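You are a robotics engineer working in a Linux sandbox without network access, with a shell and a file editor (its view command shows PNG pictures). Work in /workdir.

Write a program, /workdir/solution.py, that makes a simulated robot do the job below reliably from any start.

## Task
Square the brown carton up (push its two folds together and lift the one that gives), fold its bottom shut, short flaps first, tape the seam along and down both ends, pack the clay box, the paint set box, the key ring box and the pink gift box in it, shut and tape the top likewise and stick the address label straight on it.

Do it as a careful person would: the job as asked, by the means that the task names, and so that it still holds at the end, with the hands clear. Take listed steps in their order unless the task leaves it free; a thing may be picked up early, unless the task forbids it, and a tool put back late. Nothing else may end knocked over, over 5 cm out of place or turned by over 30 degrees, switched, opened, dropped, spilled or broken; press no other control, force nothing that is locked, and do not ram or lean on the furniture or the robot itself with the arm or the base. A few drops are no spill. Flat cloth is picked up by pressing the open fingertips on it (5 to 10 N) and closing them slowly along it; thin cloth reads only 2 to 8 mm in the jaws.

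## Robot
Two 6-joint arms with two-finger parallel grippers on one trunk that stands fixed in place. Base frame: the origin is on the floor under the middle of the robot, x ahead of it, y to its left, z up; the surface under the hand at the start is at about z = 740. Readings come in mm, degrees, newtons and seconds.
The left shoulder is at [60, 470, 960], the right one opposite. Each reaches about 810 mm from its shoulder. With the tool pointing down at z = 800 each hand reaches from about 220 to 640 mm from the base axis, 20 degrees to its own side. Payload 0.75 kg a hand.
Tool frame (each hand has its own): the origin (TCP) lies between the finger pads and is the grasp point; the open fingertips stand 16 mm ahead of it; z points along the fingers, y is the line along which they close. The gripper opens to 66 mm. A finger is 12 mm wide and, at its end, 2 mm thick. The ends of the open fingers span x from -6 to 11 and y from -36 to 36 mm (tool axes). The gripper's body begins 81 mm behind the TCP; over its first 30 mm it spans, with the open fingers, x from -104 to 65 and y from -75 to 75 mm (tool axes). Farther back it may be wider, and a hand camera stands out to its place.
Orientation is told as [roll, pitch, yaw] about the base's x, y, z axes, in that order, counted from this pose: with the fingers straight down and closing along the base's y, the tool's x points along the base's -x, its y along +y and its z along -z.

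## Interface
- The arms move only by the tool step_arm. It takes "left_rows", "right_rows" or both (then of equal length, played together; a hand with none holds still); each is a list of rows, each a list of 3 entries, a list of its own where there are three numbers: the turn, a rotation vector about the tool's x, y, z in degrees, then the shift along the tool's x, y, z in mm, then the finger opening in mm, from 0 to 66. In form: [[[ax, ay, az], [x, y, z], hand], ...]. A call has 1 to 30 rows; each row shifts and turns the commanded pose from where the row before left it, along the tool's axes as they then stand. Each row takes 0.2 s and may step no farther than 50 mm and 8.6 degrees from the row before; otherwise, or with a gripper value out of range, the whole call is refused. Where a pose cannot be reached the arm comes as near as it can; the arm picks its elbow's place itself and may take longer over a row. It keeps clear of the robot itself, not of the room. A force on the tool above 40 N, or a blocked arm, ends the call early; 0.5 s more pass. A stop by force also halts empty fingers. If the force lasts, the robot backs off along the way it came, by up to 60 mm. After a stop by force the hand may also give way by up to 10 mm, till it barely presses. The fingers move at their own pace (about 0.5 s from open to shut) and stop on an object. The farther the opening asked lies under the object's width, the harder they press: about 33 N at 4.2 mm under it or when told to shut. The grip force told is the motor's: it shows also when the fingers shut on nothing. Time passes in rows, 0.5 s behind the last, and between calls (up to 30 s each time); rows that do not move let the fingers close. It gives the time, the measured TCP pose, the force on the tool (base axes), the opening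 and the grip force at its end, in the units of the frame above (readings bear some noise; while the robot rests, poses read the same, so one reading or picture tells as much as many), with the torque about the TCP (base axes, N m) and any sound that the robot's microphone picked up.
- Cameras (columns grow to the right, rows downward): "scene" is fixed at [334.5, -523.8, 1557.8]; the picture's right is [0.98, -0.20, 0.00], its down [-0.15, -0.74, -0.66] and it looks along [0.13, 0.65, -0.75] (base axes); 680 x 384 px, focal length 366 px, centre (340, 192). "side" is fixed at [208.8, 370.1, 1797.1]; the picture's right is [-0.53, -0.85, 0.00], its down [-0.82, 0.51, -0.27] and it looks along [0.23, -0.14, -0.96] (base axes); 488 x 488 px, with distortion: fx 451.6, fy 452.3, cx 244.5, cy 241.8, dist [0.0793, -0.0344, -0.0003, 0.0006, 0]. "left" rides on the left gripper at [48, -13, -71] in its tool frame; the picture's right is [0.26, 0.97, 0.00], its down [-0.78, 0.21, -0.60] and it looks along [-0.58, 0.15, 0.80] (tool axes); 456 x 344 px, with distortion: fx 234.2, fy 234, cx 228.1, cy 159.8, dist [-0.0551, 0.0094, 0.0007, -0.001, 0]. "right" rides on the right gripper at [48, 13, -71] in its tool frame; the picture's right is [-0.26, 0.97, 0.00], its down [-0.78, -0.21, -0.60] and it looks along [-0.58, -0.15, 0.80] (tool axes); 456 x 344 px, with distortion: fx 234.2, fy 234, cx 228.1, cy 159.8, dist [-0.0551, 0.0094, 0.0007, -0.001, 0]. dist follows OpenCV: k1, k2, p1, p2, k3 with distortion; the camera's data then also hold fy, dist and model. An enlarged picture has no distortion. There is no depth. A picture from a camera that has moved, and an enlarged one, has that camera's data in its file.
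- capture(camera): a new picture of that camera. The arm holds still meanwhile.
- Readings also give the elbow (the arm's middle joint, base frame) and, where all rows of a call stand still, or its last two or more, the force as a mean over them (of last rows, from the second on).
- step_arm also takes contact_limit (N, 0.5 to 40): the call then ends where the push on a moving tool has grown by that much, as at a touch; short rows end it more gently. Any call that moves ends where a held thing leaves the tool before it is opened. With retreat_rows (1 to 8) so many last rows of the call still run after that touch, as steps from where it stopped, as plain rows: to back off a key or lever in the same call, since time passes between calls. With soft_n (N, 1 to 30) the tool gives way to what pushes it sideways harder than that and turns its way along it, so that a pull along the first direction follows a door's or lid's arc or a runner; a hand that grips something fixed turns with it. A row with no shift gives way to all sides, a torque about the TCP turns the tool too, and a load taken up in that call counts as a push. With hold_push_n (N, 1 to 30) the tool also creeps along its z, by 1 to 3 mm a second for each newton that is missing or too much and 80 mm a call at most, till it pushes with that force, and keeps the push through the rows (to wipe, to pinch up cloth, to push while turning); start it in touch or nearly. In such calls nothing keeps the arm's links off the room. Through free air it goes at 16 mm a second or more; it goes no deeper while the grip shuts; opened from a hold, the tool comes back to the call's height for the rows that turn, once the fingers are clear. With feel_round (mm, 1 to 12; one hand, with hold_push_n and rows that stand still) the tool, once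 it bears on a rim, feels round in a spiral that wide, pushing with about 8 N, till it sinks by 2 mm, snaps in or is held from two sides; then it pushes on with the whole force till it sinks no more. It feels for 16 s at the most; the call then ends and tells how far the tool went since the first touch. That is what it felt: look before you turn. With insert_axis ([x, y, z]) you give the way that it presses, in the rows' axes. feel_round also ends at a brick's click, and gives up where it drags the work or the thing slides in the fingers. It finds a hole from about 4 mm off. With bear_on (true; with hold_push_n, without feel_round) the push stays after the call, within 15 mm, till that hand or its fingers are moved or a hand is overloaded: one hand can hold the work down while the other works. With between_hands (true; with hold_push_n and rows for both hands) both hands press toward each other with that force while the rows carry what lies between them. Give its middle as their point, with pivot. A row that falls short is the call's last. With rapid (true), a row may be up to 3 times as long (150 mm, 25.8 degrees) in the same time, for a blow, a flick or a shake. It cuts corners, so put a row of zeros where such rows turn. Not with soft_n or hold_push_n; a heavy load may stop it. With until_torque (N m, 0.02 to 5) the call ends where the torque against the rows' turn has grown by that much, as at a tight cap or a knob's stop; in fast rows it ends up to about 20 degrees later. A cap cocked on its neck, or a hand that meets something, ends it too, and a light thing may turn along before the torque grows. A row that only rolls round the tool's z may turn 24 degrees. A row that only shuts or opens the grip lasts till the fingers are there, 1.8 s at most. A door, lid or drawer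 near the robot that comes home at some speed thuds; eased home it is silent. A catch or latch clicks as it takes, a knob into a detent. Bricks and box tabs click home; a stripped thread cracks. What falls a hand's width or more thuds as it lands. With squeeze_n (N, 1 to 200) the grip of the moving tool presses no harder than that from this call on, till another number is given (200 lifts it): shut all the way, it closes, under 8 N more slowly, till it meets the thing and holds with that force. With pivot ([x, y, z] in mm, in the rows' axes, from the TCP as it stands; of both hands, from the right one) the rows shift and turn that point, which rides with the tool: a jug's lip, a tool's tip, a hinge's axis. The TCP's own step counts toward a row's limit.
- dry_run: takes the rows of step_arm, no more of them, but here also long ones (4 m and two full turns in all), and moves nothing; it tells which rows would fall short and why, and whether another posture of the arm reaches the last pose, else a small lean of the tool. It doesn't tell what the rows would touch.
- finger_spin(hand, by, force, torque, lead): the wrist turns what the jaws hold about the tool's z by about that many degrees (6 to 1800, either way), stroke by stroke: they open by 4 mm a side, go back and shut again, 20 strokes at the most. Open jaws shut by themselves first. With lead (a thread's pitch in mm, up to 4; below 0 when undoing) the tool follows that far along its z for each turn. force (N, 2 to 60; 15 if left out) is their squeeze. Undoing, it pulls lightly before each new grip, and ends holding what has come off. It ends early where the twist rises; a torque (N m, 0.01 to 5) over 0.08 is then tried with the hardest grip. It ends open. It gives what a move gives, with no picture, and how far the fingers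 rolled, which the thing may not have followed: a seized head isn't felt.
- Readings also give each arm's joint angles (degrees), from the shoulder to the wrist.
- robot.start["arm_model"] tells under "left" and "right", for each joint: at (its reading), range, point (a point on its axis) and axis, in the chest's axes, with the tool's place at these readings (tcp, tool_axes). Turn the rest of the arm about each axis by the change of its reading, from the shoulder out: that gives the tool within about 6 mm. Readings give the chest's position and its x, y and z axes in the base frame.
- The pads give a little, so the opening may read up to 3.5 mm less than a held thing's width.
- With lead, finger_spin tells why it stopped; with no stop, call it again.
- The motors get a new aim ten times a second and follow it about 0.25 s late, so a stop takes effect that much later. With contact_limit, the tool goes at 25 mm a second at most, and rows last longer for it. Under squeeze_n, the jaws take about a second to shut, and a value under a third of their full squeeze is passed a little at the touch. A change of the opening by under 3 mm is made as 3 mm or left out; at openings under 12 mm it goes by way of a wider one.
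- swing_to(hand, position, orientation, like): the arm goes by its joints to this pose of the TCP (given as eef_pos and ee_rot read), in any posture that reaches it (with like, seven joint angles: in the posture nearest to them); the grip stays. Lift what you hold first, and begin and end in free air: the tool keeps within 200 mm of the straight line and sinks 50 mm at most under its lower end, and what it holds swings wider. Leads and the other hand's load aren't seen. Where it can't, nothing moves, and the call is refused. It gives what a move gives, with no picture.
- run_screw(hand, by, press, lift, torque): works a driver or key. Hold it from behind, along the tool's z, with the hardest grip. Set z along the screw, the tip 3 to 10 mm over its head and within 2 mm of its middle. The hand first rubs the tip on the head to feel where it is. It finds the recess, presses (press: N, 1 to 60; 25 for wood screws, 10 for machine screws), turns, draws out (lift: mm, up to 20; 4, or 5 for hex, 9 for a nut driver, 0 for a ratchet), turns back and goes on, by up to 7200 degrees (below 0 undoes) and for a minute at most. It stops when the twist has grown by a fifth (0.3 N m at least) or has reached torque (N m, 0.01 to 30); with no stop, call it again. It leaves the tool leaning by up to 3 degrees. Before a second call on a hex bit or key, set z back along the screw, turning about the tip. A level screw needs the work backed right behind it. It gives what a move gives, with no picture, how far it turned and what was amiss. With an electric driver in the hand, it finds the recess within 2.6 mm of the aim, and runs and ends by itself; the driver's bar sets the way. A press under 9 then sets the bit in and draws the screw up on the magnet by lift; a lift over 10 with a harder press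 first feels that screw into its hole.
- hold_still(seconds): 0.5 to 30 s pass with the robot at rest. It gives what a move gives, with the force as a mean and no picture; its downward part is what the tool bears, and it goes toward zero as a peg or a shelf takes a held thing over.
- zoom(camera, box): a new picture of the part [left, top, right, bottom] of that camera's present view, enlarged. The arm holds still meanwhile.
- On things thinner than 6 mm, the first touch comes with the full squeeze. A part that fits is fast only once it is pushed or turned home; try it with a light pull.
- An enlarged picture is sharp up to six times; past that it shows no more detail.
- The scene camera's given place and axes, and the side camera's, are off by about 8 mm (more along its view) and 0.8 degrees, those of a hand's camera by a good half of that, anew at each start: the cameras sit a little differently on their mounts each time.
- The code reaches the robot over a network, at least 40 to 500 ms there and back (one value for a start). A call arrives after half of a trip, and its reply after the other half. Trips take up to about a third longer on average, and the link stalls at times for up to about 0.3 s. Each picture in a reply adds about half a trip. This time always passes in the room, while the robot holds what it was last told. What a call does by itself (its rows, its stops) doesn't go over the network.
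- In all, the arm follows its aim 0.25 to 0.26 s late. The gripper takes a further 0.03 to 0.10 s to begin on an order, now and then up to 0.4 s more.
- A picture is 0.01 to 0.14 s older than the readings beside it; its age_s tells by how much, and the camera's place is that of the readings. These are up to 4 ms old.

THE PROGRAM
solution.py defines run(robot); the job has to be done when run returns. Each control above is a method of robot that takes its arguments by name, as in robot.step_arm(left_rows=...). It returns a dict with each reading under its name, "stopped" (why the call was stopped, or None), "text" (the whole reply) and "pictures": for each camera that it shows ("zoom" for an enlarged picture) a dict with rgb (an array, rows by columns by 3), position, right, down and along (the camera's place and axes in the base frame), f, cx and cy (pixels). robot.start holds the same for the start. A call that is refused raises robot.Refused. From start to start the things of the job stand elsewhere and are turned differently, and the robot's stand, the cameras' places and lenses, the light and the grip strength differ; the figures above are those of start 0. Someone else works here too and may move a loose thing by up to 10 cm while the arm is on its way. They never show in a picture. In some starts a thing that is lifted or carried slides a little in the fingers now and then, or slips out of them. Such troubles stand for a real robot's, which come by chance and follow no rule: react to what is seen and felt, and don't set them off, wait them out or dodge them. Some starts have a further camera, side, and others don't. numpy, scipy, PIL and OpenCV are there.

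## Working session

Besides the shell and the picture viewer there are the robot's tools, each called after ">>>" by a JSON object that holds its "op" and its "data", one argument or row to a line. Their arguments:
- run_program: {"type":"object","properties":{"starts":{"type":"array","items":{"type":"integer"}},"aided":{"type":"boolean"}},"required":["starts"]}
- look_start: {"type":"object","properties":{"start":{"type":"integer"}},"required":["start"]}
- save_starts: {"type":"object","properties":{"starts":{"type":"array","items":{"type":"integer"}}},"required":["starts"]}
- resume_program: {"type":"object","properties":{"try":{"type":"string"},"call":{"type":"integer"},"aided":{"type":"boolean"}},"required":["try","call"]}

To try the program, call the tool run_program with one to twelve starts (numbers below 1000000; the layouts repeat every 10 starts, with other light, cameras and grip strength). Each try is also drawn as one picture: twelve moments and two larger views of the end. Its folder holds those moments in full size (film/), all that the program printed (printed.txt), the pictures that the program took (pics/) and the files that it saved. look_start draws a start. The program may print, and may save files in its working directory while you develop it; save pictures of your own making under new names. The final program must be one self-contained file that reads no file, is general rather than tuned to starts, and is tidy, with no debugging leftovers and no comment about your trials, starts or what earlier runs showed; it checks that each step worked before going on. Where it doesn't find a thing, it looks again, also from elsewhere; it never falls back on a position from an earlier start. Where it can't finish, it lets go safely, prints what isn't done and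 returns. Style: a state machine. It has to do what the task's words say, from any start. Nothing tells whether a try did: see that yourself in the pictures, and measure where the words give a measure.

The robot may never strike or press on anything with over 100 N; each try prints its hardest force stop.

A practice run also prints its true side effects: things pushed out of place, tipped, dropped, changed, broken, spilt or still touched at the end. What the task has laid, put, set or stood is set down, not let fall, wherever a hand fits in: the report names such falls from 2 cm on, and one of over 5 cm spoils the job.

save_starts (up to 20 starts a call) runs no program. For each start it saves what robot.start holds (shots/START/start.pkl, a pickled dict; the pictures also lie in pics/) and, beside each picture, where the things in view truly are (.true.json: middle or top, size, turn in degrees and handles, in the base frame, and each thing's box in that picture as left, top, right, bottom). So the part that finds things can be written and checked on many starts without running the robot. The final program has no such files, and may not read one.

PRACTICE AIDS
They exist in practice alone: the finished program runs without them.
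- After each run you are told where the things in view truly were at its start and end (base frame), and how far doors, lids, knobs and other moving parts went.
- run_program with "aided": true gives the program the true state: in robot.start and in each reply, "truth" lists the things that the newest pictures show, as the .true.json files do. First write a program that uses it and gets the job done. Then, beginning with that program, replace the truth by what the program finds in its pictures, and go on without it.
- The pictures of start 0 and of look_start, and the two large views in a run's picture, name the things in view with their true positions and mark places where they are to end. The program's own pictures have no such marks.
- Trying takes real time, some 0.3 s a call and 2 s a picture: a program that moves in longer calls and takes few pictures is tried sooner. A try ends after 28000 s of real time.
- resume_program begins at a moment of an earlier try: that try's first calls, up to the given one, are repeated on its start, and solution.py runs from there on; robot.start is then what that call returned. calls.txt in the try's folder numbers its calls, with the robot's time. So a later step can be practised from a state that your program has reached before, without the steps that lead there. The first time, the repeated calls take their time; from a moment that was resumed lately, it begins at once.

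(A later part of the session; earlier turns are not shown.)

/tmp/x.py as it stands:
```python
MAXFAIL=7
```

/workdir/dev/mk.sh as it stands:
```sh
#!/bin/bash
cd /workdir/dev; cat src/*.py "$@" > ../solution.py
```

```bash
cd /workdir/dev; grep STATE ../runs/114_start71/log.txt | sed -n 9,16p; printf "STOP='fetch_gun'\nSLOW={'shut':6}\n" > /tmp/x.py; ./mk.sh wrap.py wrap2.py /tmp/x.py
```

```text
122 STATE true_up t 235.3 tries 0
133 STATE true_up t 259.3 tries 0
139 STATE crease t 263.9 tries 0
145 STATE shut t 283.7 tries 0
166 STATE recover t 316.2 tries 0
175 STATE shut t 333.9 tries 1
187 STATE realign t 348.6 tries 0
197 STATE shut t 386.4 tries 1
```

>>> {"op": "resume_program", "data": {
  "try": "114_start71",
  "call": 175,
  "aided": true
}}

```text
start 71: the program ran to its end; ended at 459 s after 121 calls; force stops 0; side effects: carton back bottom is still touched; carton front bottom is still touched; picture: runs/115_start71/film.png
truly, at the start (base frame, mm): brown carton middle [430.0, 100.0, 742.0], turned -90.0 degrees; clay box middle [464.0, 557.0, 765.0], turned -4.0 degrees; brown carton inside top [385.0, 100.0, 818.0], turned -90.0 degrees; paint set box middle [453.0, 478.0, 763.0], turned -11.0 degrees; key ring box middle [443.0, 399.0, 761.0], turned -1.0 degrees; pink gift box middle [433.0, 319.0, 767.0], turned -14.0 degrees; address label middle [469.0, -250.0, 815.0], turned -90.0 degrees; brown carton back bottom flap middle [341.0, -50.0, 751.0], turned to 0.0 degrees (shut 90.0, open 0.0); brown carton right bottom flap middle [345.0, -85.0, 744.0], turned to -0.0 degrees (shut 90.0, open 0.0); order ware board middle [443.0, 439.0, 744.0], turned -7.0 degrees; brown carton front bottom flap middle [341.0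, 100.0, 742.0], turned to 0.0 degrees (shut 90.0, open 0.0); brown carton back wall middle [430.0, -50.0, 751.0], turned to 178.0 degrees (shut 90.0, open 0.0); brown carton left bottom flap middle [345.0, 135.0, 748.0], turned to 0.0 degrees (shut 90.0, open 0.0); brown carton right wall middle [430.0, -85.0, 744.0], turned to 2.0 degrees (shut 90.0, open 0.0); door lever middle [89.0, 671.0, 1021.0], turned to -0.0 degrees (shut 0.0, open 40.0); brown carton left wall middle [430.0, 135.0, 748.0], turned to 2.0 degrees (shut 90.0, open 0.0)
truly, at the end (base frame, mm): brown carton middle [365.0, -94.0, 866.0], turned -39.0 degrees; clay box middle [464.0, 557.0, 765.0], turned -4.0 degrees; brown carton inside top [414.0, -34.0, 911.0], turned -39.0 degrees; paint set box middle [453.0, 478.0, 763.0], turned -11.0 degrees; key ring box middle [443.0, 399.0, 761.0], turned -1.0 degrees; pink gift box middle [433.0, 319.0, 767.0], turned -14.0 degrees; address label middle [469.0, -250.0, 815.0], turned -90.0 degrees; brown carton left bottom flap middle [357.0, 10.0, 902.0], turned to 107.6 degrees (shut 90.0, open 0.0); brown carton back bottom flap middle [443.0, -9.0, 917.0], turned to 90.8 degrees (shut 90.0, open 0.0); brown carton front bottom flap middle [389.0, -64.0, 916.0], turned to 90.8 degrees (shut 90.0, open 0.0); brown carton left wall middle [330.0, 34.0, 866.0], turned to 87.3 degrees (shut 90.0, open 0.0); brown carton back wall middle [467.0, 21.0, 866.0], turned to 92.7 degrees (shut 90.0, open 0.0); brown carton right bottom flap middle [476.0, -83.0, 902.0], turned to 107.4 degrees (shut 90.0, open 0.0); brown carton right wall middle [503.0, -107.0, 866.0], turned to 87.3 degrees (shut 90.0, open 0.0); brown carton left top flap middle [330.0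, 34.0, 781.0], turned to 0.0 degrees (shut 90.0, open 0.0); brown carton back top flap middle [468.0, 21.0, 778.0], turned to -0.9 degrees (shut 90.0, open 0.0)
truly, parts that move: brown carton back bottom flap turns from 90 (shut) to 0 (open) degrees: 0 at the start, -3.7 to 90.8 on the way, 90.8 at the end; brown carton right bottom flap turns from 90 (shut) to 0 (open) degrees: -0 at the start, -0.2 to 172 on the way, 107.4 at the end; brown carton front bottom flap turns from 90 (shut) to 0 (open) degrees: 0 at the start, -4.3 to 90.9 on the way, 90.8 at the end; brown carton back wall turns from 90 (shut) to 0 (open) degrees: 178 at the start, 77.8 to 178 on the way, 92.7 at the end; brown carton left bottom flap turns from 90 (shut) to 0 (open) degrees: 0 at the start, -0.7 to 172 on the way, 107.6 at the end; brown carton right wall turns from 90 (shut) to 0 (open) degrees: 2 at the start, 2 to 102.2 on the way, 87.3 at the end; door lever turns from 0 (shut) to 40 (open) degrees: -0 at the start, -0 to -0 on the way, -0 at the end; brown carton left wall turns from 90 (shut) to 0 (open) degrees: 2 at the start, 2 to 102.2 on the way, 87.3 at the end
ended in fetch_gun
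```

```bash
cd /workdir/dev; grep -E "STATE|truth|  L1|fbf" ../runs/115_start71/log.txt | cut -c1-150 | sed -e 's/lbf=.*//' | head -70
```

```text
175 STATE shut t 333.9 tries 0
187    truth C[333.0, -131.0, 866.0] y-42.0 t90 fbf=53 
187 STATE realign t 348.9 tries 0
193   L1520 l e[-1.5 -1.1 -0.5] o0.0 F[ 4 -1  2] q[83 50] r e[-0.3 -1.  -2. ] o65.7 F[-4 -4  4] q[144 -47]
194   L1520 l e[-3.7 -3.3 -1.2] o0.0 F[4 5 2] q[83 50] r e[-1.9 -0.5 -1.9] o65.7 F[-9 -8  2] q[144 -46]
195   L1521 l e[-4.  -4.  -1.2] o0.0 F[7 3 2] q[85 53] r e[-3.4 -0.6 -2.5] o65.7 F[-10  -9   6] q[132 -40]
196   L1523 l e[-2.3 -1.1 -4.5] o0.0 F[-1 -1 -7] q[83 56] r e[-0.2 -0.5 -2.1] o65.7 F[ 4  6 -7] q[139 -44]
197   L1523 l e[-1.5 -1.1 -5.5] o0.0 F[ 0 -1 -6] q[80 60] r e[-0.2 -0.6  1.2] o65.7 F[ 6  4 -7] q[147 -43]
197 STATE shut t 388.5 tries 0
205    truth C[366.0, -93.0, 866.0] y-39.0 t90 Bbf=3 fbf=53 
208   L1544 l e[-1.1  0.4 -1.4] o0.0 F[-16  11  -4] q[48 72] r e[ 1.  -1.  -2.8] o0.0 F[-8 -6 -1] q[97 43]
209        C[366.0, -93.0, 866.0] y-39.0 t90 Bbf=3 fbf=53 rbf=107 Bw=92 
212   L1545 l e[ 0.2 -0.4  0.2] o0.0 F[ 18 -11   2] q[50 70] r e[-0.4  0.2  0.2] o0.0 F[2 1 4] q[100  40]
213        C[366.0, -93.0, 866.0] y-39.0 t90 fbf=53 Bbf=3 rbf=107 Bw=92 
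216   L1551 r e[ 0.7 -0.1  0. ] o0.0 F[-1 -2  5] q[100  37]
217        C[367.0, -92.0, 866.0] y-39.0 t90 fbf=64 Bbf=3 rbf=107 
220   L1551 r e[0.6 0.2 0.5] o0.0 F[1 0 7] q[101  35]
221        C[367.0, -91.0, 866.0] y-39.0 t90 fbf=72 Bbf=3 rbf=107 
224   L1551 r e[0.5 0.2 1.2] o0.0 F[4 1 6] q[103  33]
225        C[368.0, -91.0, 866.0] y-39.0 t90 fbf=81 Bbf=3 rbf=107 
228   L1551 r e[0.8 0.5 1.6] o0.0 F[ 4  0 10] q[104  31]
229        C[368.0, -91.0, 866.0] y-39.0 t90 fbf=90 Bbf=3 rbf=107 
232   L1551 r e[1.2 0.5 1.8] o0.0 F[-1 -1 21] q[104  31]
233        C[368.0, -91.0, 866.0] y-39.0 t90 fbf=90 Bbf=3 rbf=107 
236   L1552 l e[-4.9 -5.2 -3.9] o0.0 F[1 7 4] q[50 69]
237        C[368.0, -91.0, 866.0] y-39.0 t90 fbf=90 Bbf=36 rbf=107 
240   L1552 l e[-1.9 -1.9 -5.1] o0.0 F[5 2 8] q[52 67]
241        C[368.0, -91.0, 866.0] y-39.0 t90 fbf=90 Bbf=56 rbf=107 Bw=92 
244   L1552 l e[-1.4 -2.  -4.5] o0.0 F[ 5 -1  8] q[54 65]
245        C[368.0, -91.0, 866.0] y-39.0 t90 Bbf=78 fbf=90 rbf=107 Bw=92 
248   L1552 l e[-2.4 -4.2  3.3] o0.0 F[ 9 -5 15] q[55 65]
249        C[368.0, -91.0, 866.0] y-39.0 t90 Bbf=90 fbf=90 rbf=107 Bw=92 
252   L1553 l e[-2.1 -4.3  3.3] o0.0 F[ 4 -2 14] q[55 64] r e[1.2 0.4 1.6] o0.0 F[-3 -4 12] q[104  31]
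253        C[368.0, -91.0, 866.0] y-39.0 t90 Bbf=90 fbf=90 rbf=107 Bw=92 
256   L1565 l e[-2.2 -2.9 -4.3] o0.0 F[ 1  0 -5] q[53 67]
257        C[368.0, -91.0, 866.0] y-39.0 t90 Bbf=52 fbf=90 rbf=107 Bw=92 
260   L1565 l e[-1.1 -2.2 -5.8] o0.0 F[ 1 -1 -6] q[51 68]
261        C[368.0, -91.0, 866.0] y-39.0 t90 fbf=90 Bbf=50 rbf=107 Bw=92 
264   L1566 l e[-1.8 -1.3 -4.8] o0.0 F[-13   9  -6] q[45 75]
265        C[368.0, -91.0, 866.0] y-39.0 t90 fbf=90 rbf=107 Bbf=50 
271    truth C[368.0, -91.0, 866.0] y-39.0 t90 fbf=90 rbf=107 Bbf=50 
273   L1571 l e[-2.2 -2.  -0.4] o66.0 F[ 1 -1  6] q[83 44]
274        C[368.0, -91.0, 866.0] y-39.0 t90 fbf=90 rbf=107 Bbf=50 
277   L1571 l e[ 1.1  2.5 -5.6] o66.0 F[-4  7  3] q[85 41]
278        C[368.0, -91.0, 866.0] y-39.0 t90 fbf=90 
281   L1571 l e[7.8 6.5 0.1] o66.0 F[-2  6 18] q[86 39]
282        C[368.0, -91.0, 866.0] y-39.0 t90 fbf=90 
285   L1571 l e[6.6 5.5 2. ] o66.0 F[-7 14 25] q[86 38]
286        C[367.0, -92.0, 866.0] y-39.0 t90 fbf=90 
289   L1573 r e[ 0.2  1.7 -1.3] o0.0 F[ 7  7 -3] q[115  33]
290        C[365.0, -94.0, 866.0] y-39.0 t90 
292 STATE fetch_gun t 458.4 tries 0
293 END C[365.0, -94.0, 866.0] y-39.0 t90 clay box[464.0, 557.0, 765.0] y-4.0 t0 paint set[453.0, 478.0, 763.0] y-11.0 t0 key ring [443.0, 399.0, 761.
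294 END C[365.0, -94.0, 866.0] y-39.0 t90 clay box[464.0, 557.0, 765.0] y-4.0 t0 paint set[453.0, 478.0, 763.0] y-11.0 t0 key ring [443.0, 399.0, 761.
```

```bash
cd /workdir/dev; for s in 74 76 73; do echo == $s; awk '/FAILED/{c++} c>=1' ../runs/114_start$s/log.txt | grep -E "STATE|fit|truth|FAILED" | head -22 | cut -c1-170; done
```

```text
== 74
156 FAILED shut Trouble('the long flaps do not go down') 
156 STATE recover t 337.4 tries 0
168 STATE shut t 360.3 tries 1
174    fit 4 [385.1 -82.8 140.1  88.1 100.7   2.4 100.   49.9] doubt [0.2 0.3 0.1 0.3] share 0.59 353
174    truth C[332.0, -138.0, 866.0] y-39.0 t90 fbf=50 Bbf=1 rbf=101 lbf=102 lw=87 rw=87 Bw=92 ftf=1
174 STATE realign t 365.9 tries 0
183 STATE shut t 399.0 tries 1
191    fit 4 [418.3 -39.2 140.8  88.2 102.3   2.6 100.   50.4] doubt [0.2 0.2 0.1 0.2] share 0.79 519
191    truth C[365.0, -95.0, 866.0] y-39.0 t90 fbf=50 Bbf=1 lbf=102 rbf=101 lw=87 Bw=92 rw=87 ftf=0
202    fit 3 [391.  -74.1 140.1  88.5 100.   66.1 100.   90. ] doubt [0.3 0.5 0.2 0.4] share 0.43 140
206    fit 6 [391.1 -75.5 140.6  87.8 100.   69.8 100.   90. ] doubt [0.2 0.3 0.2 0.2] share 0.40 270
210    fit 9 [391.  -75.5 140.6  87.9 100.   70.6 100.   89.8] doubt [0.2 0.3 0.2 0.2] share 0.39 394
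210    truth C[338.0, -132.0, 866.0] y-38.0 t90 fbf=90 rbf=101 Bbf=1 Bw=92 lbf=102 rw=87 lw=87 Btf=-1 ftf=3
210 FAILED shut Trouble('the carton is not to be seen') 
210 STATE recover t 448.5 tries 0
218 STATE shut t 467.0 tries 2
224    fit 4 [382.5 -88.5 140.8  88.2 101.4   2.6 100.   53.4] doubt [0.2 0.3 0.2 0.3] share 0.59 325
224    truth C[330.0, -144.0, 866.0] y-39.0 t90 fbf=53 Bbf=1 rbf=101 lbf=102 rw=87 lw=87 Bw=92 ftf=1
224 STATE realign t 472.6 tries 0
233 STATE shut t 504.3 tries 2
241    fit 4 [415.9 -36.6 140.6  88.1 102.4   2.6 100.   54. ] doubt [0.2 0.2 0.1 0.2] share 0.77 500
241    truth C[363.0, -92.0, 866.0] y-39.0 t90 Bbf=1 fbf=53 lbf=102 rbf=101 lw=87 Bw=92 rw=87 ftf=1
== 76
159 FAILED shut Trouble('a long flap has not folded') 
159 STATE recover t 319.9 tries 0
168 STATE shut t 339.3 tries 1
174    fit 4 [392.7 -78.7 140.3  87.6 107.    2.8 100.2  55. ] doubt [0.2 0.2 0.1 0.3] share 0.67 516
174    truth C[340.0, -136.0, 866.0] y-39.0 t90 fbf=53 Bbf=1 lbf=101 rbf=101 lw=87 Bw=92 rw=87 ftf=1
174 STATE realign t 344.8 tries 0
183 STATE shut t 377.6 tries 1
191    fit 4 [419.3 -33.6 140.9  87.7 106.6   3.2 100.   53.2] doubt [0.2 0.2 0.1 0.2] share 0.81 597
191    truth C[367.0, -91.0, 866.0] y-39.0 t90 fbf=53 Bbf=1 lbf=101 rbf=101 lw=87 Bw=92 rw=87 ftf=0
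202    fit 3 [391.  -69.6 141.5  87.3 101.3  41.6 100.   90. ] doubt [0.3 0.3 0.2 0.5] share 0.46 184
206    fit 6 [391.5 -69.7 141.8  86.5  97.5  41.6 101.1  90. ] doubt [0.3 0.3 0.2 0.3] share 0.39 276
210    fit 9 [391.4 -69.6 141.8  86.6  98.6  43.4 101.1  88.8] doubt [0.2 0.2 0.1 0.3] share 0.39 426
210    truth C[340.0, -128.0, 866.0] y-38.0 t90 fbf=90 rbf=101 Bbf=1 Bw=92 lbf=101 rw=87 lw=87 Btf=-1
210 FAILED shut Trouble('the carton is not to be seen') 
210 STATE recover t 426.7 tries 0
218 STATE shut t 444.6 tries 2
224    fit 4 [384.  -85.7 140.5  87.5 105.    2.5 100.   52.7] doubt [0.2 0.3 0.1 0.3] share 0.69 476
224    truth C[332.0, -143.0, 866.0] y-39.0 t90 fbf=53 Bbf=1 rbf=101 lbf=101 rw=87 lw=87 Bw=92 ftf=1
224 STATE realign t 449.9 tries 0
233 STATE shut t 481.2 tries 2
241    fit 4 [418.4 -33.6 140.8  87.6 106.4   3.1 100.   53.2] doubt [0.2 0.2 0.1 0.2] share 0.82 601
241    truth C[366.0, -91.0, 866.0] y-39.0 t90 Bbf=1 fbf=53 lbf=101 rbf=101 lw=87 Bw=92 rw=87 ftf=0
== 73
159 FAILED shut Trouble('the carton is not to be seen') 
159 STATE recover t 333.4 tries 0
167 STATE shut t 351.7 tries 1
173    fit 4 [390.  -76.3 147.1  87.8 100.    2.5 100.   49.8] doubt [0.2 0.2 0.1 0.2] share 0.72 420
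173    truth C[345.0, -139.0, 866.0] y-33.0 t90 fbf=51 Bbf=1 lbf=102 rbf=102 lw=87 Bw=92 rw=87 ftf=0
173 STATE realign t 357.4 tries 0
182 STATE shut t 390.8 tries 1
191    fit 4 [418.9 -43.8 141.7  87.5 100.    2.7 100.   50.7] doubt [0.2 0.2 0.1 0.2] share 0.80 513
191    truth C[368.0, -102.0, 866.0] y-39.0 t90 Bbf=1 fbf=51 lbf=102 rbf=102 lw=87 Bw=92 rw=87 ftf=0
202    fit 3 [394.6 -76.4 142.5  87.9 100.   49.6 100.   90. ] doubt [0.4 0.3 0.2 0.3] share 0.50 162
206    fit 6 [394.8 -76.3 142.5  87.8 100.   48.8 100.2  90. ] doubt [0.3 0.3 0.2 0.2] share 0.42 265
210    fit 9 [394.6 -76.4 142.4  88.  100.   49.8 100.2  89.2] doubt [0.2 0.2 0.2 0.2] share 0.43 407
210    truth C[346.0, -136.0, 866.0] y-36.0 t90 fbf=90 rbf=102 Bbf=1 Bw=92 lbf=102 rw=87 lw=87 Btf=0 ftf=2
213 STATE fetch_gun t 457.6 tries 0
215    fit 1 [ 403.6 -427.2   -1.5  768.8] doubt [0.5 0.2 0.2 1.5] share 0.99 117
226 STATE tape_first_end t 492.1 tries 0
228    fit 1 [ 83.5  -6.7 -11.3   0. ] doubt [0.4 0.6 1.2 0.1] share 0.52 99
258 FAILED tape_first_end Trouble('no tape came off on an end wall') 
258 STATE recover t 538.0 tries 0
263 STATE return_gun t 548.7 tries 0
271 STATE inspect_tape t 574.4 tries 0
273    fit 1 [ 398.1 -429.7   -2.4  769. ] doubt [0.5 0.2 0.2 1.4] share 0.99 115
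```

```bash
cd /workdir/dev; echo "MAXFAIL=7" > /tmp/x.py; ./mk.sh wrap.py wrap2.py /tmp/x.py
```

```text
(no output)
```

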